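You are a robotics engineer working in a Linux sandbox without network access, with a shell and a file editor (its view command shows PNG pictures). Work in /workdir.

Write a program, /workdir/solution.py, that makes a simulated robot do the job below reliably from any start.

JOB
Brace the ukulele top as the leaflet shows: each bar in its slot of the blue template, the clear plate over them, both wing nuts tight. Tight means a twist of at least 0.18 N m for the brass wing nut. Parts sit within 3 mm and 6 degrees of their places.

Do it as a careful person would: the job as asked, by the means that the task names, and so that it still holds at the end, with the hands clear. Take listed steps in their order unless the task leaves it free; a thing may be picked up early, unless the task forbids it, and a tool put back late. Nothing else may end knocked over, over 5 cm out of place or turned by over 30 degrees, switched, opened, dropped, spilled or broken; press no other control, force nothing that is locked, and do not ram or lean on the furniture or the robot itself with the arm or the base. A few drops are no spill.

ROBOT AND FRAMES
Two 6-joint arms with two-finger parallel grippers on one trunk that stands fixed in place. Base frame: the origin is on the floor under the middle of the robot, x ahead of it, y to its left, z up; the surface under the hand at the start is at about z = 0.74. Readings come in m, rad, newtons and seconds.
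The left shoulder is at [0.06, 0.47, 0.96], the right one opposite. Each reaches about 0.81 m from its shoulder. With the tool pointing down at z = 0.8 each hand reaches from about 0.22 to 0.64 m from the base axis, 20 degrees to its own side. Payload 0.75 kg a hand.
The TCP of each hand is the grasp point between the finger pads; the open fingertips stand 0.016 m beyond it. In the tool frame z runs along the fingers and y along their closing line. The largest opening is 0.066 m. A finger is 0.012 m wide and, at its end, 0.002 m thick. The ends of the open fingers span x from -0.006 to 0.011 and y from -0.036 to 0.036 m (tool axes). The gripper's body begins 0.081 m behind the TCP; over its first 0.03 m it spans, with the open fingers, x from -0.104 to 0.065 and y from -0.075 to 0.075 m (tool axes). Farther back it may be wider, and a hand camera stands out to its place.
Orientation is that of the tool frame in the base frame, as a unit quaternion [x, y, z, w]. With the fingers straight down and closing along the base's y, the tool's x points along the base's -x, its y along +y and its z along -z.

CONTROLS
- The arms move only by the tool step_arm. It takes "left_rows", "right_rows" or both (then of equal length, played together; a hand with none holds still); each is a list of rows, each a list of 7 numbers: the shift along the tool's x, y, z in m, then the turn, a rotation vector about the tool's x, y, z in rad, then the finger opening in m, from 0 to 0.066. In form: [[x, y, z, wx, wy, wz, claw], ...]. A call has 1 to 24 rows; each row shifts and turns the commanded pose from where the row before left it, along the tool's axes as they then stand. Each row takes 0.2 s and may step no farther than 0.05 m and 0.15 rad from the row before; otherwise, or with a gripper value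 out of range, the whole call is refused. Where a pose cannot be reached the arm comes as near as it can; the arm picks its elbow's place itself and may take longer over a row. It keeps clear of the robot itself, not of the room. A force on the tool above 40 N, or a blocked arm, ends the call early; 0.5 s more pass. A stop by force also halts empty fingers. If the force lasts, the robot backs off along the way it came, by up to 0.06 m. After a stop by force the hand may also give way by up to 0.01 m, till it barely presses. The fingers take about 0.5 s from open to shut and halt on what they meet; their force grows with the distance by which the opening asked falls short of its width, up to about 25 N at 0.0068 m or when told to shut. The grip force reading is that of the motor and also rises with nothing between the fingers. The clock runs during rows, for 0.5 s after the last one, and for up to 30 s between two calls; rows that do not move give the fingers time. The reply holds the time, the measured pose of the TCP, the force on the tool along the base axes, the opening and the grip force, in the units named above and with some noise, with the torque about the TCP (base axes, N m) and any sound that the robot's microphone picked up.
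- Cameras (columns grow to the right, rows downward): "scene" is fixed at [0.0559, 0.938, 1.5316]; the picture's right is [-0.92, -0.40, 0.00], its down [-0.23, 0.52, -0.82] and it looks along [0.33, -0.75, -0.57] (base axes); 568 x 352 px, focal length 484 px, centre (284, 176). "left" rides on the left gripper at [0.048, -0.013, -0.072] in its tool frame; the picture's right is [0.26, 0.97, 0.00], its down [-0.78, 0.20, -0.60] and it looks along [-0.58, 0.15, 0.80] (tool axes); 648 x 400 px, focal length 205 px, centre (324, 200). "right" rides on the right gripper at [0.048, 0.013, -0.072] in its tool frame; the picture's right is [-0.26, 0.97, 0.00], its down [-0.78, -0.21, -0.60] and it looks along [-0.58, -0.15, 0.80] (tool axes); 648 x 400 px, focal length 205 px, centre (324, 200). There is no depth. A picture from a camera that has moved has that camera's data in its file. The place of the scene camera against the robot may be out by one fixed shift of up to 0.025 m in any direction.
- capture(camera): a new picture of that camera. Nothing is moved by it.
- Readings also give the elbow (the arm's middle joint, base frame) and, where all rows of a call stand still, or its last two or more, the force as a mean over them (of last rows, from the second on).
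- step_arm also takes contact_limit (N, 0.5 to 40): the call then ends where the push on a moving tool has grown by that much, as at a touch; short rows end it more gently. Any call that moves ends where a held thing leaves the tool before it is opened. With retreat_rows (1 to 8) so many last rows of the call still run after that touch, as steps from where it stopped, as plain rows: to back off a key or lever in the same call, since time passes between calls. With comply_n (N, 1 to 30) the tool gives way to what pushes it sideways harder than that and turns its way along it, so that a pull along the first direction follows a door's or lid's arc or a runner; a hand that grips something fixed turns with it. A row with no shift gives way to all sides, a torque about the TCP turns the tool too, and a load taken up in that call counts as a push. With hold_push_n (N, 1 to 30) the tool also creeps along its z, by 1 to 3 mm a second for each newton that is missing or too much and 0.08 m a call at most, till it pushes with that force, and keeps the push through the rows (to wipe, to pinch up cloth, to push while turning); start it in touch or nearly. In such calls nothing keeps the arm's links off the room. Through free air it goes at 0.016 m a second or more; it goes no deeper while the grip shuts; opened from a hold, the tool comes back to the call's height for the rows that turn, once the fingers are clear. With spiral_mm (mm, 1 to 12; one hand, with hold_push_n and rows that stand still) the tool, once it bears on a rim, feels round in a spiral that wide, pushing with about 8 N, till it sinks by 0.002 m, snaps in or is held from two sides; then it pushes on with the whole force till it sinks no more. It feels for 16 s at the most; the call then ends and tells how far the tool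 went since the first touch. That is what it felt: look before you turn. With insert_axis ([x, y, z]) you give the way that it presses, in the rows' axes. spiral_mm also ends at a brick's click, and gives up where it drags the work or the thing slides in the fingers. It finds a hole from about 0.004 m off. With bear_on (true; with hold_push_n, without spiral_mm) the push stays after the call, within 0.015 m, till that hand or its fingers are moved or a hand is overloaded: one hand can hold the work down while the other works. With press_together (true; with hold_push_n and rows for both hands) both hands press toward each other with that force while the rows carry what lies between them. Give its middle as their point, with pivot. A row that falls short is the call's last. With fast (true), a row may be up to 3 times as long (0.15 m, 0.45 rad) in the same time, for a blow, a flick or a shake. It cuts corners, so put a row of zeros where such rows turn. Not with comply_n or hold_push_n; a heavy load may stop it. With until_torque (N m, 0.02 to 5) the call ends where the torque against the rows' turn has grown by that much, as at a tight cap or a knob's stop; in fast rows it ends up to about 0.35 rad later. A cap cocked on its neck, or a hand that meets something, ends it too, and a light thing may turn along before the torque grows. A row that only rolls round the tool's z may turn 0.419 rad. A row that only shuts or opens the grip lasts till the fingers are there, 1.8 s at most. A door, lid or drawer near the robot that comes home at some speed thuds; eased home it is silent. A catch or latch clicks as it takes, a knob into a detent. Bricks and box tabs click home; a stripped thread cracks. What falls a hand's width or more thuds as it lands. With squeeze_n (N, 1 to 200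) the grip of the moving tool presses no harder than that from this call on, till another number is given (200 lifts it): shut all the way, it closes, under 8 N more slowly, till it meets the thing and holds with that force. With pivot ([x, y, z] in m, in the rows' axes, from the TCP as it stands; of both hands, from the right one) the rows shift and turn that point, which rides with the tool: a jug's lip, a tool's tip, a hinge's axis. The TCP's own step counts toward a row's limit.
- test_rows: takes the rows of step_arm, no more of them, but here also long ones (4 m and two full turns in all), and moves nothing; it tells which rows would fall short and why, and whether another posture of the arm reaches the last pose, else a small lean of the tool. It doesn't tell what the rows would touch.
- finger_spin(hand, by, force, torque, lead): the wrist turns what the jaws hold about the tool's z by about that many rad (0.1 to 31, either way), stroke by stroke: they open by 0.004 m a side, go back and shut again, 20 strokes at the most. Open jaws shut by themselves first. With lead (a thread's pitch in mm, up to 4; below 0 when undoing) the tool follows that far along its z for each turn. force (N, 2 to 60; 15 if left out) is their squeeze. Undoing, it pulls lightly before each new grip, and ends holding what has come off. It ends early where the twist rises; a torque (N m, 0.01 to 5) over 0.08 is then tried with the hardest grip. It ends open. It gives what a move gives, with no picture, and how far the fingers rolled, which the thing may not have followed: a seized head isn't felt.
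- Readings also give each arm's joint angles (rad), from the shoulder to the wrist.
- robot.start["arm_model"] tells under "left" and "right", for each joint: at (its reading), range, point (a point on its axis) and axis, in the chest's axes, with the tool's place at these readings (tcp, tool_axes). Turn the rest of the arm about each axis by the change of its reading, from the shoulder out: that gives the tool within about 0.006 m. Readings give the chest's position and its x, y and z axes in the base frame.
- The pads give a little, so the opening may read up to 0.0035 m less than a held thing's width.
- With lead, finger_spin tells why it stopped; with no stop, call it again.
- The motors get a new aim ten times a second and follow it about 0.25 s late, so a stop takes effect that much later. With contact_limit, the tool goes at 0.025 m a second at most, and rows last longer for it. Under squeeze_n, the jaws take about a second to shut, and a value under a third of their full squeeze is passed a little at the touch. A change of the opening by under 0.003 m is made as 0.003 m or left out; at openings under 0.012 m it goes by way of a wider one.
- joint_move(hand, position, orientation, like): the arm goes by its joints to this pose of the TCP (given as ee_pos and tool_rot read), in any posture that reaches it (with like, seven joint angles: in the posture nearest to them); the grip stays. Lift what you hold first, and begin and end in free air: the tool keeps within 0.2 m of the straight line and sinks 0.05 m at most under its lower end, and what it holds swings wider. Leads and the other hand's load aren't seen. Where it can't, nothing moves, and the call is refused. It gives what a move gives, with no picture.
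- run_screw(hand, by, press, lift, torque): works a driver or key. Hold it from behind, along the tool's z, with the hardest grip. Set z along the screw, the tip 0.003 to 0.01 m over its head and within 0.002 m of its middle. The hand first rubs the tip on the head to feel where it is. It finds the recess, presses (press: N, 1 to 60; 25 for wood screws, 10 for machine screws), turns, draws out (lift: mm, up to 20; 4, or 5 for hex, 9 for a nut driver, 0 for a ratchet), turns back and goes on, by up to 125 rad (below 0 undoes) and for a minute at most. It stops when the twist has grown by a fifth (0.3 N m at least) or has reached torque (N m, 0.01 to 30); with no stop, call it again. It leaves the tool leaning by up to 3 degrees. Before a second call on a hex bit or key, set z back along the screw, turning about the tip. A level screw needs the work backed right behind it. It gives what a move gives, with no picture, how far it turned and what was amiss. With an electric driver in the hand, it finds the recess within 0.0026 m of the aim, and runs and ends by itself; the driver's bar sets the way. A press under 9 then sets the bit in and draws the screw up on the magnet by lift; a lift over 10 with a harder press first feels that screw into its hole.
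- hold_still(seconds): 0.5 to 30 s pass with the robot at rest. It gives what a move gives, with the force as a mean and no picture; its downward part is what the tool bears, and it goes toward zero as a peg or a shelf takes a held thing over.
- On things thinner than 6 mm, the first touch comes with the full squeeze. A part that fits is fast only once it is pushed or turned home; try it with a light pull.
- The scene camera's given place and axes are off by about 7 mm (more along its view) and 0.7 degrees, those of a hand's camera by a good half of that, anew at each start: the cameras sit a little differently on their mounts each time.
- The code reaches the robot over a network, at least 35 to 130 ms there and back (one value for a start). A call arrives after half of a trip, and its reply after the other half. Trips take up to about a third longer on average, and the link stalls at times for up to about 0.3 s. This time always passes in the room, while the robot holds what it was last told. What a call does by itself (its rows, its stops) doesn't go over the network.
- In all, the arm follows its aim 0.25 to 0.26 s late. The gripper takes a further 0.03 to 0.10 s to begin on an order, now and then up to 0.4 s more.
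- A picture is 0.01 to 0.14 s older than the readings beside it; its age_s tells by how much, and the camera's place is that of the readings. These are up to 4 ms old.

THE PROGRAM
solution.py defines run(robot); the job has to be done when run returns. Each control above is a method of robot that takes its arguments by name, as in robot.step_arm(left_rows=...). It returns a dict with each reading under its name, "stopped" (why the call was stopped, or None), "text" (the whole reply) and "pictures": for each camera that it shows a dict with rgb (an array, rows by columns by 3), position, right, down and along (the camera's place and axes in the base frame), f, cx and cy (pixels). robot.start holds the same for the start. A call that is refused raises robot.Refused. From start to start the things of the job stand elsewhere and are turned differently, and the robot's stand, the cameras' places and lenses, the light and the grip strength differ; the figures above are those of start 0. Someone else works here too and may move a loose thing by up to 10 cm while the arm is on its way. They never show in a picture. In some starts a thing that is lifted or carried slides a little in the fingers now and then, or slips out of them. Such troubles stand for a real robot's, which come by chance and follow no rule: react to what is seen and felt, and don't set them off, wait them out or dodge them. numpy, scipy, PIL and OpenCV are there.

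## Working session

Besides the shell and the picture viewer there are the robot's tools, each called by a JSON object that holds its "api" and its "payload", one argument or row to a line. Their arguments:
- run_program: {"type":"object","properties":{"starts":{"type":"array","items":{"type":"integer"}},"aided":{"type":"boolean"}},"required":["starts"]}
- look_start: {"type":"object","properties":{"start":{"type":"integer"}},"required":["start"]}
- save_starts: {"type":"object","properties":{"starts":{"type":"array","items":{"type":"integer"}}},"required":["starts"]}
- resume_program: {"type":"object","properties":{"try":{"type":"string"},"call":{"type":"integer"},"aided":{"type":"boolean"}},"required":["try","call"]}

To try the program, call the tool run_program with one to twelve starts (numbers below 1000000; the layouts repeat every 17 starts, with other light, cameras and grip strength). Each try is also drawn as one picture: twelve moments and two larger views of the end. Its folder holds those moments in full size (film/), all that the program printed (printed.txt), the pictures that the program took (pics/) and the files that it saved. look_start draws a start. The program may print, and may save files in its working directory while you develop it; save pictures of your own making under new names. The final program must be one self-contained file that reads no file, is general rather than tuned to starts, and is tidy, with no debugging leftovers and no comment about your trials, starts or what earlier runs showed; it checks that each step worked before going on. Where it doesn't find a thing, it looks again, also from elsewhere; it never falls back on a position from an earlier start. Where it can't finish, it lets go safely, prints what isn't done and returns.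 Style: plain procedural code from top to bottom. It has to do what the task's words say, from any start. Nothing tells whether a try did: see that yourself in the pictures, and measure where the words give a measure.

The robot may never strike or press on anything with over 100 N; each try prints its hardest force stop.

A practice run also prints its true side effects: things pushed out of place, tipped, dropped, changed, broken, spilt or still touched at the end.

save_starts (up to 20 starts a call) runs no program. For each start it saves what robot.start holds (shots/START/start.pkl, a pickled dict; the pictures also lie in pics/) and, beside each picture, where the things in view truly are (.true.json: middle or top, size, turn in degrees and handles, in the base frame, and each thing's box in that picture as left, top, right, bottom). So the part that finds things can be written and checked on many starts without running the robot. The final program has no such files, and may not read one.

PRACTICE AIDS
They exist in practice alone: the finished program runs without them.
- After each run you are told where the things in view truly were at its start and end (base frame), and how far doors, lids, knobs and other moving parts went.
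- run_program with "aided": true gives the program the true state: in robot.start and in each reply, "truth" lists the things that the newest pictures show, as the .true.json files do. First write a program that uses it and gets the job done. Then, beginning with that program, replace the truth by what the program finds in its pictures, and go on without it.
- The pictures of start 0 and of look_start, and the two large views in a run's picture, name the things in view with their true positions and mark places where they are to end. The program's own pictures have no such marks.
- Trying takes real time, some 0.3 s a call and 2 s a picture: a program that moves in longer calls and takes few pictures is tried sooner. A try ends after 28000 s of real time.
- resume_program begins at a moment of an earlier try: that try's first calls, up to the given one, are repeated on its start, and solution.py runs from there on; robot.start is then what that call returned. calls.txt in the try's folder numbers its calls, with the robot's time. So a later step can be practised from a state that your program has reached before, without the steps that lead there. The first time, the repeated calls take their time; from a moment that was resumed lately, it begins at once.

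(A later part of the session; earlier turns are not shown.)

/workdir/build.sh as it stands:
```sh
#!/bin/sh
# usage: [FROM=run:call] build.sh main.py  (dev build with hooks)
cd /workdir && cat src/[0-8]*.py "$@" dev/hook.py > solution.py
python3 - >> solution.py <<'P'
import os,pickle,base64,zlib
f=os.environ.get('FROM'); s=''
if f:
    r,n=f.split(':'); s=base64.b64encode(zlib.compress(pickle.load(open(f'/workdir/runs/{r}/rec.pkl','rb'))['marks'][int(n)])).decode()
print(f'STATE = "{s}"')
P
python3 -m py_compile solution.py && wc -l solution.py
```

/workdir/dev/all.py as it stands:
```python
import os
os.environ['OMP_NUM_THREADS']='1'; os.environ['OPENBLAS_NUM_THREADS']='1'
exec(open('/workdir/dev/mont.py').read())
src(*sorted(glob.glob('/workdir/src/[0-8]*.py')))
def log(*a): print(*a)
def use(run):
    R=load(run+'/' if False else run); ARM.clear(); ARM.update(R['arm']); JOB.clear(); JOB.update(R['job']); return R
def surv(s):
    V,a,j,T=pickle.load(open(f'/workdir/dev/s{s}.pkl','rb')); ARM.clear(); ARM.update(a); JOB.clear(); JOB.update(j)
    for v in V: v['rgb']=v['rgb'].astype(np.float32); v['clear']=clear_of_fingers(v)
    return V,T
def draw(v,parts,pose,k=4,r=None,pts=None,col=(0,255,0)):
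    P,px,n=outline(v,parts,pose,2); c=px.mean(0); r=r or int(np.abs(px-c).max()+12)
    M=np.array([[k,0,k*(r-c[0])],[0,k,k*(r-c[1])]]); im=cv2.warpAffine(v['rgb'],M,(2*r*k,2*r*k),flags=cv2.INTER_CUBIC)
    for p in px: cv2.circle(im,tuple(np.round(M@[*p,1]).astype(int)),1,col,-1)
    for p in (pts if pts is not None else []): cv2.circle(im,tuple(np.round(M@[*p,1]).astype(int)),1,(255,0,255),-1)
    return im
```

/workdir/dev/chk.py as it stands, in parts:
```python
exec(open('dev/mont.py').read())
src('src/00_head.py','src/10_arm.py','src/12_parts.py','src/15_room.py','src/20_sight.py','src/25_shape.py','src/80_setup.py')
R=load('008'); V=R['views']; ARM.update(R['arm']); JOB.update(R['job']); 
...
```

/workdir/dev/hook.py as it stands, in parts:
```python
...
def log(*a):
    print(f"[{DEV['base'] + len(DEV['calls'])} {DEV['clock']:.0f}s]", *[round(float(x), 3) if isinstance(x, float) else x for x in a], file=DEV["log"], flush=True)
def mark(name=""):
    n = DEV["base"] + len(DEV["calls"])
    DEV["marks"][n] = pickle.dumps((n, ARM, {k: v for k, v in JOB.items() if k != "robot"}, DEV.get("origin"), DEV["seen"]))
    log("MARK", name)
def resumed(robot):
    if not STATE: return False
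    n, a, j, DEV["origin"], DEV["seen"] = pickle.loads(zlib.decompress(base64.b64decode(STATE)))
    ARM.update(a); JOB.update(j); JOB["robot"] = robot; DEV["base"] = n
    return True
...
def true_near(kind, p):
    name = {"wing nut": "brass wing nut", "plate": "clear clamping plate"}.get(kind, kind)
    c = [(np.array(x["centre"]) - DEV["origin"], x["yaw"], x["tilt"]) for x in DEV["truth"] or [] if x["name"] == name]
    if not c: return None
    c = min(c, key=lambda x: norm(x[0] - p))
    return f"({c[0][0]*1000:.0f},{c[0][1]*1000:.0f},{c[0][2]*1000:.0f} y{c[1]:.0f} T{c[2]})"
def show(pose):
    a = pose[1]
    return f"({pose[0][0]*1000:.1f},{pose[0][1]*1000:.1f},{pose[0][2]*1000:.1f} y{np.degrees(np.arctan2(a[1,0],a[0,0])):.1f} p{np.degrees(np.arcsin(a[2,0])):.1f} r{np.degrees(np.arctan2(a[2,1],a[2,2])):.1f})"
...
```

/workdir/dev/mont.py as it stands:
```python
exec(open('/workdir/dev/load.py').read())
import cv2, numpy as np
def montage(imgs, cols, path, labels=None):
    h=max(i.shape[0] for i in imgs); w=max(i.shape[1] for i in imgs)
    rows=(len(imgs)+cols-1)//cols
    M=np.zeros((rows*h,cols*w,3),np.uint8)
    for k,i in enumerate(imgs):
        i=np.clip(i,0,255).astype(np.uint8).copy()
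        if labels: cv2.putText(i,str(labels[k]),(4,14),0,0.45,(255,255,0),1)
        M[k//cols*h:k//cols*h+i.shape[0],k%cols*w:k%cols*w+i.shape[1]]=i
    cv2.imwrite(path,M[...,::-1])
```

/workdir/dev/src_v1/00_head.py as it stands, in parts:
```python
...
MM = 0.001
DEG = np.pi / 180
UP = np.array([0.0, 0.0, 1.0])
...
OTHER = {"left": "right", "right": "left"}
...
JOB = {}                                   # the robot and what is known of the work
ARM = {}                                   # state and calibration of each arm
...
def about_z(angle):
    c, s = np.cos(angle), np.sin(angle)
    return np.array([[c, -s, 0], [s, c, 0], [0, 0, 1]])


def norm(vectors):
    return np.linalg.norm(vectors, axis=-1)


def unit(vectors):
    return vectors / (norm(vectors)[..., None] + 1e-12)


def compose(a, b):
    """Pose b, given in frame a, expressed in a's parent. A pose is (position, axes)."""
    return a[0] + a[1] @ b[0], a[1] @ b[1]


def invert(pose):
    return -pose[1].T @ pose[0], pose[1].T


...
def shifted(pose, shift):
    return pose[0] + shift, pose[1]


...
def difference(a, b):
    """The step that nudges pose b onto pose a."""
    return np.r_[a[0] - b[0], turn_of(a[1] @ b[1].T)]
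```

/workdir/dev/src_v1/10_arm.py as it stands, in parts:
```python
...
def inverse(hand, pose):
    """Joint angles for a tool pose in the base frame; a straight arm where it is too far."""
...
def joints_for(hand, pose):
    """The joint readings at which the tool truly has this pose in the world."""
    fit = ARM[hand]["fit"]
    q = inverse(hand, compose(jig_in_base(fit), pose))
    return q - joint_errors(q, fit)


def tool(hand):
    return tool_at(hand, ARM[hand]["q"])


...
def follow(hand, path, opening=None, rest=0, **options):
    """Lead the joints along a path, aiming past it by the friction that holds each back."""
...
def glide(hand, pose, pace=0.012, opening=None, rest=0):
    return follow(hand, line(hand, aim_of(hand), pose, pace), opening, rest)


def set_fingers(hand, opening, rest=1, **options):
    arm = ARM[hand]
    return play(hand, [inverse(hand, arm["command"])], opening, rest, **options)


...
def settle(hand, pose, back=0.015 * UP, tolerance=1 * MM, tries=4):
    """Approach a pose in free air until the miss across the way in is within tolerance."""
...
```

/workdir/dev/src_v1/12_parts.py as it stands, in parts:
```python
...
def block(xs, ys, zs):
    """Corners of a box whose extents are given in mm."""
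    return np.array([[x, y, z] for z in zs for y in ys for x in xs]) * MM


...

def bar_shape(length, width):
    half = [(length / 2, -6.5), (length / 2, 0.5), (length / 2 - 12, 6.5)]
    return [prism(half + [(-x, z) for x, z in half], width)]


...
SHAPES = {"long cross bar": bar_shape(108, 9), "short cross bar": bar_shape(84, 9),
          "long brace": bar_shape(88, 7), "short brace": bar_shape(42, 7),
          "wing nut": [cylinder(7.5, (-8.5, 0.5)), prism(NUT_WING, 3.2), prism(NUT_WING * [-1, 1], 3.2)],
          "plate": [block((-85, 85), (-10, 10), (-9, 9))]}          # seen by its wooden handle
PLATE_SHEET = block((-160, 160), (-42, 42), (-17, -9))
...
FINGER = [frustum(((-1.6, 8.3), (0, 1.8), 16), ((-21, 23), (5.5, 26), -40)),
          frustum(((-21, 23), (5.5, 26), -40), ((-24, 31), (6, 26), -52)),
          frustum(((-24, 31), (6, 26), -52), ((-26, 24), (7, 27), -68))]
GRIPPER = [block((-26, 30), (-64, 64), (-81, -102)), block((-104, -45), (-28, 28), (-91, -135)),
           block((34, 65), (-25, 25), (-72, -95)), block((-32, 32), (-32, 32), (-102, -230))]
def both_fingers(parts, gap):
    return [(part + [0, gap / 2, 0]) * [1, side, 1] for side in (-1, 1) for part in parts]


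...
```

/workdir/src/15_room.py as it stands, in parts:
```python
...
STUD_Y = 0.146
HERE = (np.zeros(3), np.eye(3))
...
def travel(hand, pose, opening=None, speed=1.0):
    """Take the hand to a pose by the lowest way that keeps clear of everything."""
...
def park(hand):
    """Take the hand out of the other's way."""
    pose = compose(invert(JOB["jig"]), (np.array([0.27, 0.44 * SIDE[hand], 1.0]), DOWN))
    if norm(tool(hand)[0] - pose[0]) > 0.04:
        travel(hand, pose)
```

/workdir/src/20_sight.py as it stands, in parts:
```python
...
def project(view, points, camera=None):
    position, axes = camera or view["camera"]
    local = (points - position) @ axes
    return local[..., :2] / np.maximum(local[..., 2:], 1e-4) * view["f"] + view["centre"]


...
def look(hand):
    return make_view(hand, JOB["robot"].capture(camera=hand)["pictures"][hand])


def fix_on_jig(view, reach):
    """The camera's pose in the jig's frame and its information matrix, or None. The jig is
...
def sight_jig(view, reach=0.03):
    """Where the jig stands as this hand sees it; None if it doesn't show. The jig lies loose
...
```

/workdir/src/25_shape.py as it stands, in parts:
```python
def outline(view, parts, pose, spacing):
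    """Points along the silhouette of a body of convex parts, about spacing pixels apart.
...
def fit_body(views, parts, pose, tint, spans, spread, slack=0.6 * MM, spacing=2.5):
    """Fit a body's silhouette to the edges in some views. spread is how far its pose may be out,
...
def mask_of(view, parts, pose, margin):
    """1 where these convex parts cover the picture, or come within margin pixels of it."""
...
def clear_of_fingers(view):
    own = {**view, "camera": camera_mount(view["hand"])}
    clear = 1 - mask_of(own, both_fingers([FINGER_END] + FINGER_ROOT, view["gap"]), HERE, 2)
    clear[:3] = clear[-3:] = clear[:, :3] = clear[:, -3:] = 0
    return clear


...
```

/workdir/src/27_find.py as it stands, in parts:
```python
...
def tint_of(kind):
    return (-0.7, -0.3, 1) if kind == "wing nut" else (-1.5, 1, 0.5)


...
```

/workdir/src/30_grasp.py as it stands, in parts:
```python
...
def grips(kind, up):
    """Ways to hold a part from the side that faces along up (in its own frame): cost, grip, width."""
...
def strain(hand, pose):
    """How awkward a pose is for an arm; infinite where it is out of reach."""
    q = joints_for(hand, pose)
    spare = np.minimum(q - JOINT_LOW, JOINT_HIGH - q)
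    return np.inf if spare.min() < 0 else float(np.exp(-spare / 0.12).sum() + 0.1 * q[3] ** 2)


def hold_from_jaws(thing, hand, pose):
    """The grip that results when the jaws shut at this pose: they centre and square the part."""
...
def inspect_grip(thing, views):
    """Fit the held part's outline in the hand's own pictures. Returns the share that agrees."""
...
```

```bash
cd /workdir && for s in 2 4 6; do echo == $s; grep variant runs/015_start$s/log.txt; sed -n '/MARK plate done/,$p' runs/015_start$s/log.txt | grep "NUT\|TEXT\|STOP" | grep -v "fingers rest\|^$" | cut -c1-330 | head -22; done; grep "  down" runs/015_start10/log.txt runs/015_start0/log.txt
```

```text
== 2
[37 94s] variant 0 1 0
[100 193s] NUT above (-0.0,-145.4,80.7 y-130.0 p0.0 r-0.1) (1,-146,82 y-130 T1) (0,0,37 y-90 T0) 13.9 -0.07 [0.9 0.8 2.2] [-0.15  0.06  0.02]
[103 195s] NUT touch (-0.4,-145.5,72.9 y-130.0 p0.1 r-0.1) (0,-146,74 y-130 T1) (0,0,37 y-90 T0) 13.9 -0.07 [0.7 0.5 1.9] [-0.15  0.05  0.04]
[104 213s] TEXT step_arm the right tool went since the first touch: [-0.0003, 0.0004, -0.0038]
[106 213s] NUT spiral (-0.2,-145.3,59.6 y-131.6 p-1.3 r0.3) (-1,-147,65 y-128 T0) (-1,-1,37 y-90 T0) 13.9 -0.04 [5.8 3.  4.6] [ 0.05 -0.02  0.04]
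[107 281s] TEXT finger_spin fingers rolled: 4.049 | strokes: 8
[109 281s] NUT spin (-2.5,-147.8,56.7 y64.6 p-0.6 r-0.8) (-2,-147,64 y39 T0) (-1,-1,37 y-91 T0) 43.1 2.82 [-3.9 -3.8  0. ] [ 0.05  0.03 -0.02]
[110 315s] STOPPED finger_spin the arm has no room for the strokes
[110 315s] TEXT finger_spin fingers rolled: 1.361 | strokes: 4 | stopped: the arm has no room for the strokes
[112 315s] NUT spin (-2.4,-148.5,58.4 y76.0 p-0.7 r-0.6) (-2,-147,64 y62 T0) (-1,-1,37 y-90 T0) 13.6 2.62 [-0.2  0.3  0.3] [0.01 0.15 0.01]
[113 390s] TEXT finger_spin fingers rolled: 3.229 | strokes: 4
[115 390s] NUT spin (-3.9,-144.2,47.5 y74.9 p-0.4 r-1.0) (-3,-148,64 y-84 T0) (-1,-2,37 y-91 T0) 66.0 2.65 [-1.2  0.2 -0.6] [-0.08  0.14  0.02]
[116 488s] TEXT finger_spin fingers rolled: 3.962 | strokes: 6
[118 488s] NUT spin (0.8,-146.3,53.1 y88.6 p0.0 r-1.1) (0,-147,64 y112 T0) (1,-1,37 y-90 T0) 66.0 2.4 [3.6 5.3 0.4] [-0.07  0.14  0.04]
[121 490s] NUT free (-2.4,-150.4,76.3 y88.5 p-1.5 r0.3) (0,-147,64 y112 T0) (1,-1,37 y-90 T0) 30.1 2.4 [ 0.7  0.7 -4.1] [ 0.13 -0.05  0.  ]
== 4
[37 90s] variant 1 1 0
[104 201s] NUT above (0.2,-146.2,77.9 y29.6 p-0.0 r0.3) (1,-146,78 y30 T2) (0,0,37 y-90 T0) 13.9 -0.07 [ 0.3 -0.2  2. ] [-0.12  0.13  0.04]
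[107 203s] NUT touch (0.2,-146.3,72.6 y29.8 p0.0 r-0.0) (1,-146,73 y30 T2) (0,0,37 y-90 T0) 13.9 -0.07 [1.7 0.6 2.5] [-0.09  0.17  0.02]
[108 220s] TEXT step_arm the right tool went since the first touch: [-0.0018, -0.0004, -0.0007]
[110 220s] NUT spiral (-1.7,-147.1,64.4 y28.3 p-0.2 r-0.6) (-2,-147,65 y31 T0) (-1,-1,37 y-90 T0) 13.9 -0.03 [ -6.3 -11.6  10.4] [-0.1  -0.18 -0.04]
[111 282s] TEXT finger_spin fingers rolled: 5.917 | strokes: 6
[113 282s] NUT spin (-0.7,-145.8,61.8 y-144.2 p0.2 r-3.3) (-2,-147,64 y63 T0) (-1,-1,37 y-90 T0) 65.7 2.97 [ 1.6  1.1 -0.5] [-0.1   0.12  0.02]
[114 353s] STOPPED finger_spin it turns too hard, or the strokes slip, at about 0.16 N m
[114 353s] TEXT finger_spin fingers rolled: 1.553 | strokes: 4 | stopped: it turns too hard, or the strokes slip, at about 0.16 N m
[116 353s] NUT spin (-1.2,-146.3,60.4 y-90.7 p-0.7 r-3.8) (-1,-146,64 y65 T0) (0,0,37 y-90 T0) 65.9 2.04 [-1.   0.5  0.7] [-0.03 -0.04  0.03]
[117 420s] TEXT finger_spin fingers rolled: 5.777 | strokes: 6
[119 420s] NUT spin (-2.9,-144.8,57.1 y-117.9 p0.7 r-3.6) (-5,-148,63 y86 T0) (-2,-2,37 y-91 T0) 65.9 2.53 [-1.  -1.3  0.8] [ 0.07 -0.14  0.02]
[120 496s] TEXT finger_spin fingers rolled: 6.458 | strokes: 6
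[122 496s] NUT spin (-3.8,-145.7,54.5 y-126.6 p1.1 r-4.0) (-4,-147,63 y-103 T0) (-2,-1,37 y-91 T0) 65.9 2.67 [-1.3 -1.3  1.3] [-0.08 -0.01  0.06]
[125 498s] NUT free (-3.5,-146.7,85.0 y-127.0 p2.3 r-4.2) (-4,-147,63 y-103 T0) (-2,-1,37 y-91 T0) 30.0 2.69 [ 0.6  1.5 -4. ] [ 0.1  -0.19  0.  ]
== 6
[39 98s] variant 0 1 1
[100 197s] NUT above (-0.0,-146.5,77.5 y60.2 p-0.1 r-0.3) (0,-147,78 y60 T1) (0,0,37 y-90 T0) 13.8 -0.06 [1.  1.1 2.8] [-0.19  0.08  0.04]
[103 198s] NUT touch (-0.6,-145.4,72.3 y59.7 p-0.1 r0.1) (-1,-145,73 y59 T1) (0,0,37 y-90 T0) 13.8 -0.06 [1.4 0.5 2.8] [-0.17  0.1   0.03]
[104 216s] TEXT step_arm the right tool went since the first touch: [0.0004, 0.0004, -0.0006]
[106 216s] NUT spiral (-0.0,-145.8,63.7 y60.7 p-1.3 r0.8) (0,-146,65 y59 T0) (0,0,37 y-90 T0) 13.8 -0.09 [-11.8  -9.8   7. ] [ 0.08 -0.12 -0.01]
[107 218s] STOPPED step_arm stopped in row 4 (right hand): the torque grew by the amount asked; the commanded pose is now the measured one
[107 218s] TEXT step_arm stopped in row 4 (right hand): the torque grew by the amount asked; the commanded pose is now the measured one
[109 218s] NUT stroke (0.8,-146.3,63.5 y-5.5 p0.1 r-0.5) (0,-146,65 y-7 T0) (0,0,37 y-90 T0) 13.8 1.07 [-1.6 -0.6 -0.9] [ 0.38  0.24 -0.37]
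[110 220s] STOPPED step_arm stopped in row 10 (right hand): the arm was blocked (hand on the other arm); the commanded pose is now the measured one
[110 220s] TEXT step_arm stops so far: 1 | stopped in row 10 (right hand): the arm was blocked (hand on the other arm); the commanded pose is now the measured one
[111 223s] TEXT step_arm stops so far: 1
[113 223s] NUT stroke (21.7,-156.0,65.2 y-51.2 p0.9 r0.7) (5,-147,65 y57 T0) (2,-1,37 y-89 T0) 0.0 1.81 [-1.1 -1.3 -0.1] [ 0.06 -0.01 -0.04]
[114 226s] TEXT step_arm stops so far: 1
[115 229s] TEXT step_arm stops so far: 1
[117 229s] NUT stroke (21.7,-154.4,65.7 y-51.0 p0.7 r0.9) (3,-147,65 y-87 T0) (2,-1,37 y-89 T0) 0.0 1.81 [2.3 1.9 0.2] [-0.17  0.06  0.02]
[118 232s] TEXT step_arm stops so far: 1
[119 234s] TEXT step_arm stops so far: 1
[121 234s] NUT stroke (14.0,-152.4,64.7 y-50.3 p0.8 r0.3) (28,-135,65 y-122 T0) (14,10,37 y-84 T0) 0.0 1.81 [-2.3  0.   2.9] [-0.16  0.07  0.07]
[122 238s] TEXT step_arm stops so far: 1
[123 240s] TEXT step_arm stops so far: 1
[125 240s] NUT stroke (20.7,-155.2,65.2 y-51.1 p0.8 r0.8) (47,-124,65 y-150 T0) (23,20,37 y-81 T0) 0.0 1.81 [-2.3 -2.2  0.2] [ 0.03 -0.1   0.01]
[126 244s] TEXT step_arm stops so far: 1
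[127 246s] TEXT step_arm stops so far: 1
runs/015_start10/log.txt:[71 161s]   down (0.2,0.6,85.5 y-89.8 p-0.1 r0.0) [ 0.4 -1.   0.6]
runs/015_start10/log.txt:[72 162s]   down (0.7,0.5,83.9 y-89.8 p-0.1 r0.1) [ 0.5 -1.2  0.9]
runs/015_start10/log.txt:[73 162s]   down (0.5,1.0,81.4 y-89.8 p-0.2 r0.0) [ 1.1 -1.2  1.7]
runs/015_start10/log.txt:[74 163s]   down (0.9,0.6,81.2 y-89.7 p-0.1 r0.2) [-0.9  1.6  9.7]
runs/015_start10/log.txt:[75 164s]   down (1.7,-0.3,81.0 y-89.7 p0.2 r0.3) [-2.   3.8 13.9]
runs/015_start0/log.txt:[71 158s]   down (2.3,-1.2,85.7 y-89.7 p-0.1 r0.3) [-5.1 -4.1 -1. ]
runs/015_start0/log.txt:[72 159s]   down (2.2,-0.7,83.4 y-90.0 p-0.2 r0.1) [-1.  -0.9  0.5]
runs/015_start0/log.txt:[73 160s]   down (2.7,-0.9,81.2 y-90.1 p-0.2 r0.2) [1.  0.4 0.1]
runs/015_start0/log.txt:[74 161s]   down (2.5,-0.9,80.1 y-90.1 p-0.3 r0.1) [1.  0.9 0.7]
runs/015_start0/log.txt:[75 162s]   down (2.5,-0.5,76.6 y-90.1 p-0.3 r0.1) [-0.1 -0.7  1.1]
```

```bash
cd /workdir && for s in 9 8; do echo == $s; grep variant runs/015_start$s/log.txt; sed -n '/MARK plate done/,$p' runs/015_start$s/log.txt | grep "NUT\|TEXT" | grep -v "fingers rest\|^$\|so far: .$" | cut -c1-260 | head -22; done; grep -i "moving\|nut" runs/015_start8/printed.txt | head; ls runs/015_start8 runs/015_start8/film
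```

```text
== 9
[38 92s] variant 1 0 1
[110 217s] NUT above (0.5,-144.5,80.9 y-129.9 p-0.5 r-0.1) (1,-145,83 y-130 T0) (0,0,37 y-90 T0) 13.9 -0.04 [3.1 1.7 2.6] [-0.18  0.1   0.04]
[113 219s] NUT touch (-0.8,-145.0,73.3 y-129.9 p0.0 r-0.2) (0,-145,75 y-130 T1) (0,0,37 y-90 T0) 13.9 -0.04 [-0.2 -2.1  2.4] [-0.17  0.12 -0.01]
[116 221s] NUT push (-0.1,-145.3,63.5 y-129.8 p-0.1 r-0.2) (0,-146,65 y-129 T0) (0,0,37 y-90 T0) 13.9 -0.05 [ 1.7 -1.4  4.9] [0.41 0.35 0.1 ]
[117 223s] TEXT step_arm stopped in row 3 (right hand): the torque grew by the amount asked; the commanded pose is now the measured one
[119 223s] NUT stroke (0.5,-145.8,62.5 y-174.1 p-0.6 r-0.1) (1,-146,65 y-172 T0) (0,0,37 y-90 T0) 13.9 0.72 [0.4 0.5 0.8] [ 0.06  0.03 -0.03]
[120 226s] TEXT step_arm stops so far: 1 | stopped in row 9 (right hand): the arm was blocked (hand on the other arm); the commanded pose is now the measured one
[123 228s] NUT stroke (29.3,-175.8,58.8 y123.1 p-1.7 r-0.9) (3,-147,65 y-89 T0) (1,-1,37 y-89 T0) 0.0 1.75 [ 8.4  7.2 -0.3] [-0.15  0.06 -0.01]
[127 234s] NUT stroke (29.7,-173.9,61.9 y123.3 p-1.7 r-1.2) (2,-147,65 y-114 T0) (1,-1,37 y-89 T0) 0.0 1.75 [-3.3 -2.9 -0.8] [ 0.02 -0.09 -0.03]
[131 240s] NUT stroke (29.5,-174.0,61.1 y123.3 p-1.7 r-1.1) (2,-147,65 y-114 T0) (1,-1,37 y-89 T0) 0.0 1.75 [1.  0.8 0.5] [-0.12  0.1   0.04]
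[135 246s] NUT stroke (29.3,-174.2,59.4 y123.6 p-1.7 r-1.1) (2,-147,65 y-114 T0) (1,-1,37 y-89 T0) 0.0 1.74 [-4.7 -3.9  0.1] [ 0.13 -0.17  0.01]
[139 252s] NUT stroke (29.3,-174.3,60.4 y123.3 p-1.7 r-1.1) (2,-147,65 y-117 T0) (1,-1,37 y-89 T0) 0.0 1.75 [-7.2 -6.4 -0.8] [ 0.09 -0.18  0.01]
[143 259s] NUT stroke (29.2,-173.9,59.0 y123.2 p-1.5 r-1.2) (2,-147,65 y-117 T0) (1,-1,37 y-89 T0) 0.0 1.75 [-1.5 -1.  -0.8] [ 0.13 -0.13  0.  ]
[147 265s] NUT stroke (28.8,-174.2,59.5 y122.9 p-1.6 r-1.1) (2,-147,65 y-117 T0) (1,-1,37 y-89 T0) 0.0 1.76 [ 2.6  1.5 -1.3] [-0.01  0.13  0.02]
[149 271s] TEXT finger_spin stops so far: 1 | fingers rolled: 0.0 | strokes: 0 | stopped: the jaws are shut, and hold nothing
[151 271s] NUT spin (31.6,-176.0,60.1 y-57.4 p0.9 r-0.5) (2,-147,65 y-117 T0) (1,-1,37 y-89 T0) 0.0 -1.38 [-5.1 -6.1 -0.1] [ 0.08 -0.05 -0.02]
[152 273s] TEXT finger_spin stops so far: 1 | fingers rolled: 0.0 | strokes: 0 | stopped: the jaws are shut, and hold nothing
[154 273s] NUT spin (31.7,-175.9,60.2 y-57.4 p0.9 r-0.4) (2,-147,65 y-117 T0) (1,-1,37 y-89 T0) 0.0 -1.38 [-4.7 -4.8 -0.2] [ 0.12 -0.05 -0.05]
[155 275s] TEXT finger_spin stops so far: 1 | fingers rolled: 0.0 | strokes: 0 | stopped: the jaws are shut, and hold nothing
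[157 275s] NUT spin (31.8,-175.8,60.3 y-57.4 p0.9 r-0.4) (2,-147,65 y-117 T0) (1,-1,37 y-89 T0) 0.0 -1.38 [-4.6 -3.9  0.7] [ 0.11 -0.03 -0.03]
[160 277s] NUT free (28.4,-181.6,80.5 y-57.3 p1.1 r-2.3) (2,-147,65 y-117 T0) (1,-1,37 y-89 T0) 30.0 -1.39 [-1.9 -2.  -6.1] [ 0.12 -0.17  0.01]
== 8
[37 94s] variant 1 0 0
[100 196s] NUT above (0.2,-145.8,79.5 y-140.0 p-0.0 r-0.0) (0,-146,80 y-140 T1) (0,0,37 y-90 T0) 13.8 -0.01 [0.6 0.6 2.3] [-0.16  0.11  0.04]
[103 198s] NUT touch (0.3,-145.7,72.6 y-140.0 p-0.0 r-0.0) (0,-146,73 y-140 T1) (0,0,37 y-90 T0) 13.8 -0.01 [0.1 1.5 3. ] [-0.16  0.08  0.04]
[106 200s] NUT push (0.0,-146.2,64.4 y-140.0 p0.1 r-0.0) (0,-146,65 y-140 T0) (0,0,37 y-90 T0) 13.8 -0.01 [-0.6 -0.8 11. ] [-0.13  0.1   0.02]
[107 262s] TEXT finger_spin fingers rolled: 6.301 | strokes: 7
[109 262s] NUT spin (-1.8,-145.0,59.5 y93.3 p0.6 r-0.5) (-1,-146,64 y-61 T0) (-1,0,37 y-90 T0) 65.1 2.2 [ 1.1  0.4 -0.4] [-0.03  0.02  0.04]
[110 346s] TEXT finger_spin fingers rolled: 0.908 | strokes: 4 | stopped: the twist at the wrist rose to the torque asked for
[112 346s] NUT spin (-0.1,-144.3,46.2 y116.7 p1.1 r-0.3) (2,-148,64 y-62 T0) (1,-2,37 y-89 T0) 65.9 1.77 [0.7 0.  0.5] [-0.02  0.12  0.02]
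[113 401s] TEXT finger_spin fingers rolled: 0.873 | strokes: 1 | stopped: the grip shut on nothing
[115 401s] NUT spin (8.9,-150.3,46.0 y-178.4 p0.2 r-0.8) (1,-147,64 y-53 T0) (0,-1,37 y-90 T0) 18.6 0.62 [ 1.2 -1.  -0.6] [-0.21 -0.04 -0.14]
[116 403s] TEXT finger_spin fingers rolled: 0.0 | strokes: 0 | stopped: the jaws are shut, and hold nothing
[118 403s] NUT spin (8.8,-150.4,46.0 y-178.8 p0.2 r-0.8) (1,-147,64 y-53 T0) (0,-1,37 y-90 T0) 18.4 0.63 [ 1.3 -1.5 -1.1] [-0.19 -0.01 -0.11]
[121 405s] NUT free (0.8,-149.2,77.7 y-177.6 p1.3 r-0.1) (0,-147,64 y-51 T0) (0,-1,37 y-90 T0) 30.2 0.62 [-0.3  0.4 -4.4] [ 0.13 -0.11  0.02]
runs/015_start8:
calls.txt
film
film.png
log.txt
pics
printed.txt
rec.pkl
solution.py

runs/015_start8/film:
00_0s.png
01_28s.png
02_44s.png
03_66s.png
04_76s.png
05_102s.png
06_116s.png
07_140s.png
08_155s.png
09_187s.png
10_262s.png
11_405s.png
```

```bash
cd /workdir && cat > dev/t4.py <<'E'
exec(open('/workdir/dev/all.py').read())
ims=[]
for run in ('015_start4','015_start9'):
    R=use(run)
    V=[v for v in R['views'] if v['hand']=='left' and v['n']>95]
    for v in V[:4]+V[-2:]:
        P=np.array([0,-0.146,0.06]); px=project(v,P); k=5; r=26
        M=np.array([[k,0,k*(r-px[0])],[0,k,k*(r-px[1])]]); ims.append(cv2.warpAffine(v['rgb'],M,(2*r*k,2*r*k),flags=cv2.INTER_CUBIC))
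    print([x for x in R['calls'][V[-1]['call']][2]['truth'] if 'nut' in x['name'] or 'jig' in x['name']])
    V=[v for v in R['views'] if v['hand']=='right' and v['n']>95]
    for v in V[1:4]+V[-3:]:
        P=np.array([0,-0.146,0.06]); px=project(v,P); k=2; r=65
        M=np.array([[k,0,k*(r-px[0])],[0,k,k*(r-px[1])]]); ims.append(cv2.warpAffine(v['rgb'],M,(2*r*k,2*r*k),flags=cv2.INTER_CUBIC))
montage(ims,6,'/workdir/v/a.png')
E
python3 dev/t4.py
```

```text
[{'name': 'brass wing nut', 'centre': [0.362, -0.309, 0.755], 'size': [0.034, 0.015, 0.017], 'yaw': 21.0, 'tilt': 0, 'foot_top_z': [0.747, 0.764]}, {'name': 'brass wing nut', 'centre': [0.409, -0.262, 0.803], 'size': [0.034, 0.015, 0.017], 'yaw': -103.0, 'tilt': 0, 'foot_top_z': [0.794, 0.811]}, {'name': 'bracing jig', 'centre': [0.411, -0.116, 0.777], 'size': [0.324, 0.2, 0.06], 'yaw': -91.0, 'tilt': 0, 'foot_top_z': [0.747, 0.807]}]
[{'name': 'brass wing nut', 'centre': [0.639, -0.174, 0.746], 'size': [0.034, 0.015, 0.017], 'yaw': 180.0, 'tilt': 125, 'foot_top_z': [0.735, 0.757]}, {'name': 'brass wing nut', 'centre': [0.465, -0.062, 0.805], 'size': [0.034, 0.015, 0.017], 'yaw': -117.0, 'tilt': 0, 'foot_top_z': [0.796, 0.813]}, {'name': 'bracing jig', 'centre': [0.464, 0.084, 0.777], 'size': [0.324, 0.2, 0.06], 'yaw': -89.0, 'tilt': 0, 'foot_top_z': [0.747, 0.807]}]
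```

View /workdir/v/a.png

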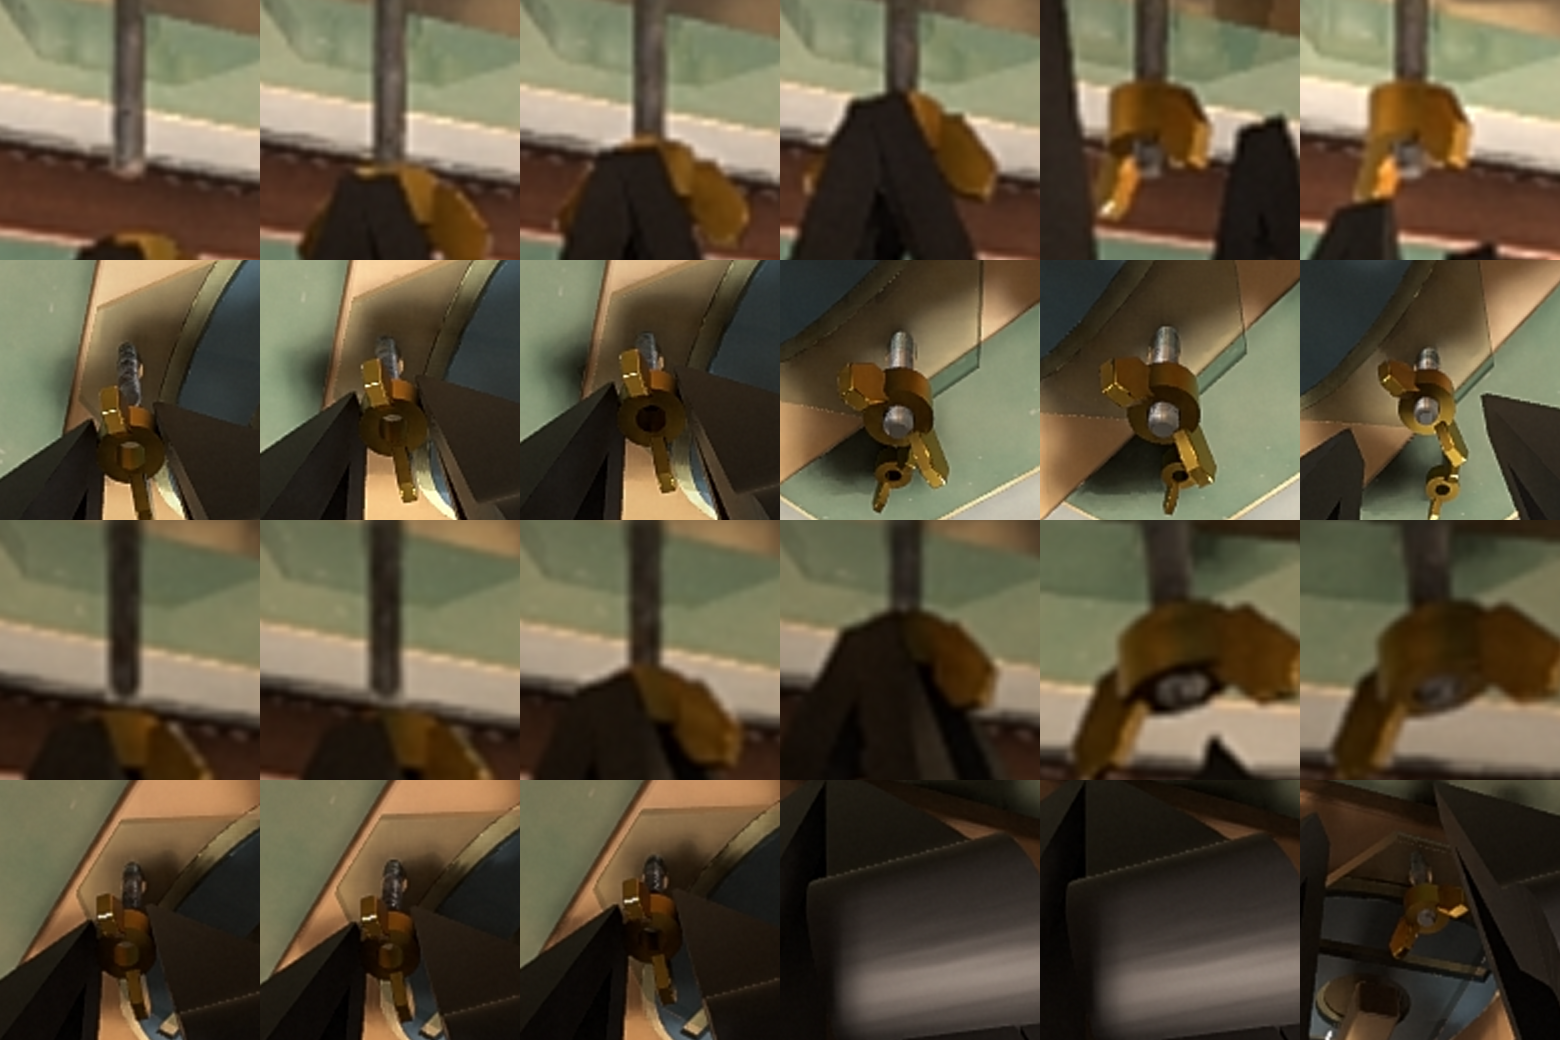

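```bash
cd /workdir
cat > dev/t4.py <<'E'
exec(open('/workdir/dev/all.py').read())
ims=[]
for run in ('015_start10','015_start0'):
    R=use(run)
    V=[v for v in R['views'] if 50<v['n']<60]
    for v in V[-3:]:
        t=[x for x in v['truth'] if 'plate' in x['name']][0]
        pose=(np.array(t['centre'])-R['origin']+4*MM*UP, about_z(t['yaw']*DEG))
        im=v['rgb'].copy(); P,px,n=outline(v,SHAPES['plate'],pose,6)
        for p in px: cv2.circle(im,tuple(np.round(p).astype(int)),0,(0,255,0),-1)
        ims.append(im)
montage(ims,3,'/workdir/v/a.png')
E
python3 dev/t4.py
```

```text
(no output)
```

View /workdir/v/a.png

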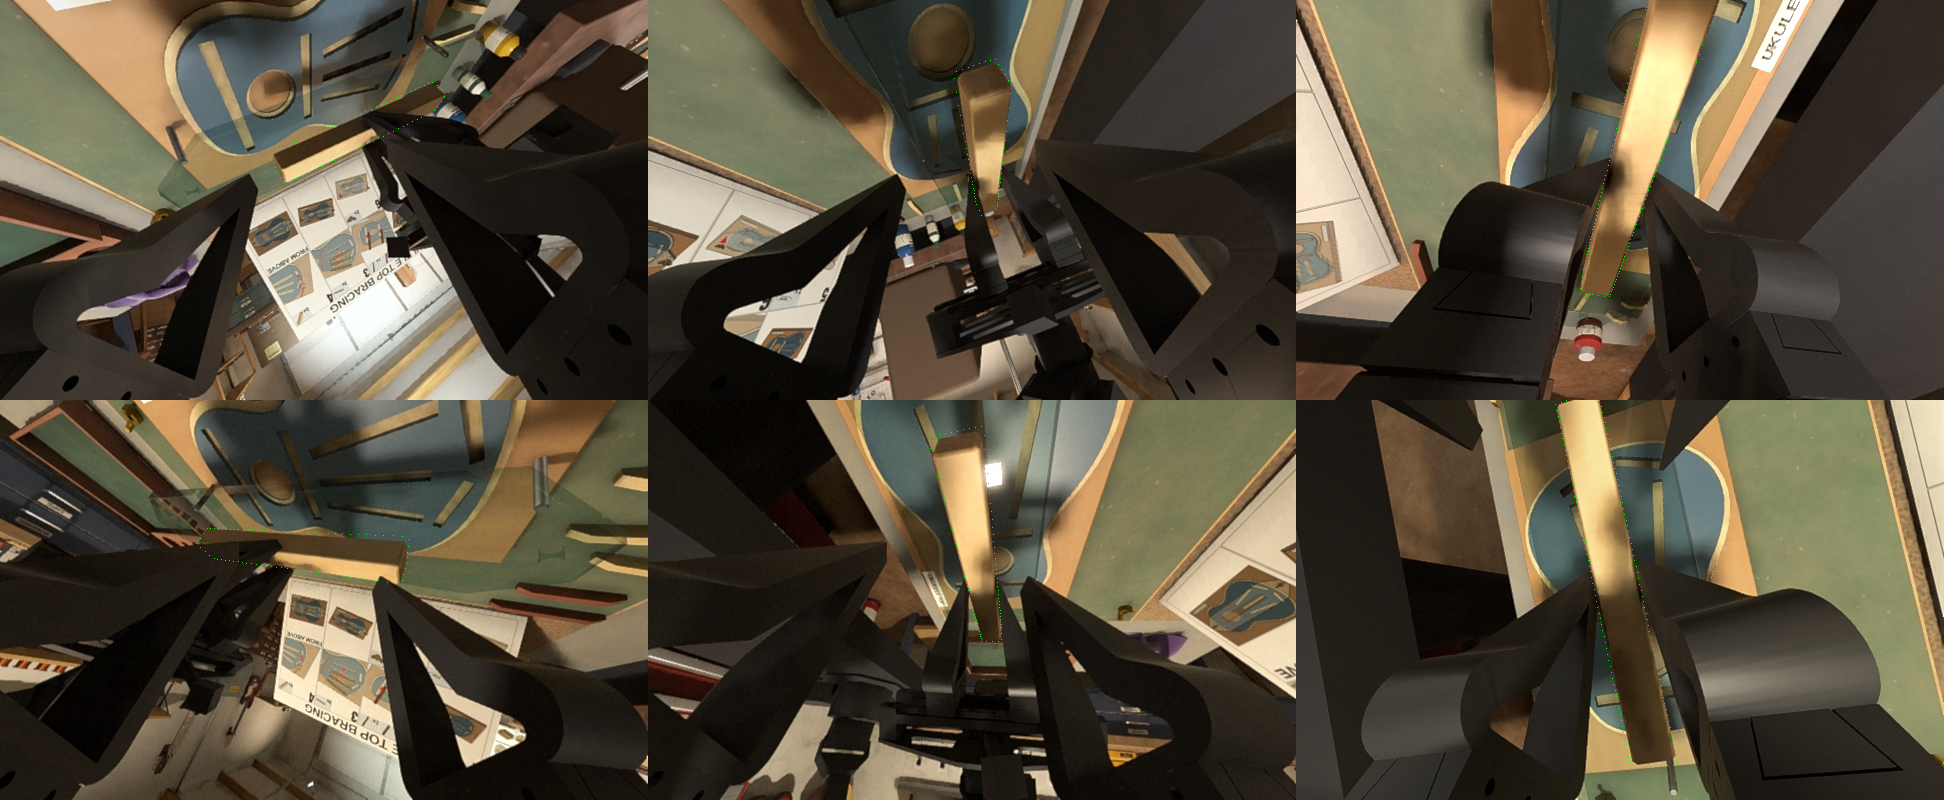

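```bash
cd /workdir && cat > dev/t5.py <<'E'
exec(open('/workdir/dev/all.py').read())
sets=[]
for s in (10,0,2,4,6,8,9,5):
    R=use(f'015_start{s}')
    n0=[n for n in R['marks'] if n>45][0]
    V=[v for v in R['views'] if n0<v['n']<=n0+8][:3]
    JOB['place']=HERE
    for v in V:
        v['clear']=clear_of_fingers(v)*(1-mask_of(v,both_fingers(FINGER,v['gaps'][OTHER[v['hand']]])+GRIPPER,v['tools'][OTHER[v['hand']]],3))
        f=fix_on_jig(v,0)
        if f: v['camera']=f[0]
    t=[x for x in V[-1]['truth'] if 'plate' in x['name']][0]
    if t['tilt']>3: continue
    sets.append((V,(np.array(t['centre'])-R['origin']+4*MM*UP, about_z(t['yaw']*DEG)),s))
def rounded(L,W,H,r,re):
    pts=[]
    for a in np.arange(0,91,30)*DEG:
        for b in np.arange(0,91,45)*DEG:
            d=np.array([np.sin(b)*re,np.cos(b)*np.cos(a)*r,np.cos(b)*np.sin(a)*r])+[L/2-re,W/2-r,H/2-r]
            pts+= [d*[i,j,k] for i in (1,-1) for j in (1,-1) for k in (1,-1)]
    return [np.unique(np.round(pts,3),axis=0)*MM]
def ev(*p):
    out=[]
    for V,pose,s in sets:
        q,share,_=fit_body(V,rounded(*p),pose,tint_of('plate'),(6,4,3,2,2),np.array([4*MM]*3+[3*DEG,0.5*DEG,2*DEG]),slack=0.3*MM)
        out.append(np.r_[share,(q[0]-pose[0])*1000])
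    out=np.array(out); print(p,out[:,0].mean().round(3),out[:,1:].mean(0),out[:,1:].std(0)); return out
for r in (0.01,1.5,2.5,3.5,4.5): ev(170,20,18,r,r)
for p in ((170,20,18,3,.01),(168,20,18,3,3),(172,20,18,3,3),(170,21,18,3,3),(170,20,17,3,3),(170,20,19,3,3),(170,19,18,3,3)): ev(*p)
print(ev(170,20,18,3,3))
E
python3 dev/t5.py
```

```text
(170, 20, 18, 0.01, 0.01) 0.695 [ 0.45  0.05 -1.68] [0.3  1.42 0.69]
(170, 20, 18, 1.5, 1.5) 0.74 [ 0.34  0.11 -0.86] [0.35 0.78 0.52]
(170, 20, 18, 2.5, 2.5) 0.781 [ 0.21  0.04 -0.28] [0.39 0.33 0.63]
(170, 20, 18, 3.5, 3.5) 0.739 [-0.05 -0.01  0.15] [0.39 0.42 0.56]
(170, 20, 18, 4.5, 4.5) 0.652 [-0.22  0.05  0.52] [0.51 0.81 0.64]
(170, 20, 18, 3, 0.01) 0.73 [-0.01 -0.05 -0.99] [0.32 1.01 0.59]
(168, 20, 18, 3, 3) 0.707 [-0.12  0.13 -0.08] [0.39 1.23 0.72]
(172, 20, 18, 3, 3) 0.756 [ 0.05 -0.13 -0.63] [0.38 0.88 0.62]
(170, 21, 18, 3, 3) 0.714 [ 0.13 -0.16 -1.74] [0.43 0.83 0.64]
(170, 20, 17, 3, 3) 0.704 [-0.08  0.   -0.07] [0.38 0.35 0.63]
(170, 20, 19, 3, 3) 0.756 [ 0.18  0.01 -0.23] [0.38 0.26 0.59]
(170, 19, 18, 3, 3) 0.7 [-0.04 -0.05  0.73] [0.43 0.48 0.6 ]
(170, 20, 18, 3, 3) 0.773 [ 0.08 -0.01  0.  ] [0.39 0.27 0.63]
[[ 0.82 -0.18 -0.07  0.68]
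 [ 0.7   0.13  0.35  0.64]
 [ 0.77  0.67  0.33 -0.21]
 [ 0.79 -0.5  -0.3   0.44]
 [ 0.86 -0.01 -0.04  0.23]
 [ 0.76 -0.15  0.07 -0.8 ]
 [ 0.71  0.57 -0.44 -0.98]]
```

```bash
cd /workdir && python3 - <<'E'
p='src/12_parts.py'; s=open(p).read()
s=s.replace('''def bar_shape(length, width):''','''def rounded_block(half, radius):
    """Corners of a box of these half sizes in mm whose edges are rounded."""
    bulge = radius * unit(np.array([[1, 0, 0], [0, 1, 0], [0, 0, 1], [1, 1, 0], [1, 0, 1], [0, 1, 1], [1, 1, 1]]))
    return (block(*[(-1, 1)] * 3)[:, None] * (np.array(half) - radius + bulge)).reshape(-1, 3)


def bar_shape(length, width):''')
s=s.replace('"plate": [block((-85, 85), (-10, 10), (-9, 9))]}          # seen by its wooden handle','"plate": [rounded_block((85, 10, 9), 2.7)]}              # seen by its wooden handle')
open(p,'w').write(s)
E
cat > dev/exp9.py <<'E'
def roll(h, angle, pace, **options):
    n = int(abs(angle) / pace) + 1
    return follow(h, [ARM[h]["goal"] + np.eye(6)[5] * angle * (i + 1) / n for i in range(n)], **options)

def take(h, thing, grip, opening):
    pose = compose(thing["pose"], grip)
    settle(h, shifted(pose, 0.018 * UP), tolerance=1.5 * MM)
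    glide(h, pose, 0.003)
    set_fingers(h, 0)
    thing.update(hand=h, grip=hold_from_jaws(thing, h, tool(h)))
    return pose

def run(robot):
    resumed(robot); h = "right"; arm = ARM[h]; park("left"); K = "wing nut"
    opts = [(strain(h, compose(t["pose"], g)) + strain(h, shifted(compose(t["pose"], g), 0.04 * UP)), t, g) for t in JOB["things"] if t["kind"] == "wing nut" and t["tilt"] == 0 for c, g, w in grips("wing nut", UP) if c == 0]
    _, nut, grip = min(opts, key=lambda o: o[0])
    travel(h, shifted(compose(nut["pose"], grip), 0.035 * UP), 0.027)
    pose = take(h, nut, grip, 0.027)
    glide(h, shifted(pose, 0.04 * UP), 0.008); inspect_grip(nut, [look(h)])
    G = nut["grip"]
    def at(z, yaw, jig): return compose(jig, (np.array([0, -STUD_Y, z * MM]), about_z(yaw)))
    yaw = min(np.arange(0, 360, 10) * DEG, key=lambda a: abs(joints_for(h, compose(at(70, a, HERE), G))[5] + 1.57))
    travel(h, compose(at(90, yaw, JOB["place"]), G)); v = look(h); inspect_grip(nut, [v]); jig = sight_jig(v) or JOB["place"]; log("jig", show(jig))
    G = nut["grip"]
    settle(h, compose(at(78.5, yaw, jig), G), 0.008 * UP, 0.8 * MM, 4)
    def res(tag, pic=True):
        if pic: look(h)
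        log("NUT", tag, show(compose(invert(jig), compose(tool(h), invert(G)))), pic and true_near(K, np.array([0, -STUD_Y, 0.07])), pic and true_near("bracing jig", np.zeros(3)), round(arm["gap"] * 1000, 1), round(arm["q"][5], 3), round(inverse(h, arm["command"])[5] - arm["q"][5], 3), arm["force"], arm["torque"])
    res("above")
    glide(h, compose(at(72, yaw, jig), G), 0.0015); res("touch")
    glide(h, compose(at(63.5, yaw, jig), G), 0.0015); res("landed")
    mark("nut on")
    z = 65
    for k in range(34):
        ok = roll(h, np.pi, 0.2, until_torque=0.15); res(f"stroke {k}", k % 2 or not ok)
        if not ok: break
        set_fingers(h, 0.044, 0); roll(h, -np.pi, 0.4); z -= 0.5
        goal = compose(at(z, yaw, jig), grip); miss = difference(goal, tool(h))
        if norm(miss[:3]) > 1.5 * MM: settle(h, goal, 0.008 * UP, 1.0 * MM, 2); log("resettle", miss * 1000, difference(goal, tool(h)) * 1000)
        set_fingers(h, 0, 0)
    mark("seat")
    for k in range(45):
        roll(h, 0.04, 0.021); res("tight", k % 5 == 4)
        if abs(arm["torque"][2]) > 1.5: break
E
grep MARK runs/015_start8/log.txt; FROM=015_start8:$(grep "MARK plate done" runs/015_start8/log.txt | sed 's/\[\([0-9]*\).*/\1/') ./build.sh dev/common.py dev/exp9.py
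```

```text
[37 94s] MARK calibrated
[53 130s] MARK plate over
[68 153s] MARK plate aimed
[79 162s] MARK plate done
[100 196s] MARK nut aimed
[106 200s] MARK nut on
[121 405s] MARK end
1185 solution.py
```

{"api": "resume_program", "payload": {
  "try": "015_start8",
  "call": 79,
  "aided": true
}}

```text
start 8: the program ran to its end; ended at 351 s after 99 calls; force stops 0; side effects: br nut0 is still touched; picture: runs/016_start8/film.png
truly, at the start (base frame, m): long cross bar middle [0.568, 0.173, 0.753], turned -90.0 degrees; short cross bar middle [0.523, 0.173, 0.753], turned -90.0 degrees; long brace middle [0.494, 0.158, 0.753], turned 87.0 degrees; long brace middle [0.442, 0.188, 0.753], turned 79.0 degrees; long brace middle [0.388, 0.173, 0.753], turned -90.0 degrees; short brace middle [0.284, 0.223, 0.753], turned -163.0 degrees; short brace middle [0.343, 0.175, 0.753], turned 162.0 degrees; clear clamping plate middle [0.538, -0.065, 0.76], turned -90.0 degrees; brass wing nut middle [0.374, -0.275, 0.755], turned -136.0 degrees; brass wing nut middle [0.272, -0.315, 0.75], turned 68.0 degrees; fretboard oil bottle middle [0.408, 0.275, 0.78], turned -90.0 degrees; fret wax bottle middle [0.333, 0.275, 0.766], turned -90.0 degrees; string cleaner bottle middle [0.478, 0.275, 0.782], turned -90.0 degrees; guitar polish bottle middle [0.553, 0.275, 0.79], turned -90.0 degrees; bracing jig middle [0.363, -0.065, 0.777], turned -90.0 degrees; green job board middle [0.423, -0.035, 0.743], turned -90.0 degrees
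truly, at the end (base frame, m): long cross bar middle [0.568, 0.173, 0.753], turned -90.0 degrees; short cross bar middle [0.523, 0.173, 0.753], turned -90.0 degrees; long brace middle [0.494, 0.158, 0.753], turned 87.0 degrees; long brace middle [0.442, 0.188, 0.753], turned 79.0 degrees; long brace middle [0.388, 0.173, 0.753], turned -90.0 degrees; short brace middle [0.284, 0.223, 0.753], turned -163.0 degrees; short brace middle [0.343, 0.175, 0.753], turned 162.0 degrees; clear clamping plate middle [0.362, -0.06, 0.787], turned -93.0 degrees; brass wing nut middle [0.355, -0.206, 0.799], turned 107.0 degrees; brass wing nut middle [0.272, -0.315, 0.75], turned 69.0 degrees; bracing jig middle [0.362, -0.06, 0.777], turned -93.0 degrees; green job board middle [0.423, -0.035, 0.743], turned -90.0 degrees; black foam pad middle [0.474, 0.521, 0.851]; wooden care kit middle [0.398, -0.45, 0.755], turned -90.0 degrees; fret wax bottle middle [0.333, 0.275, 0.766], turned -90.0 degrees; fretboard oil bottle middle [0.408, 0.275, 0.78], turned -90.0 degrees
```

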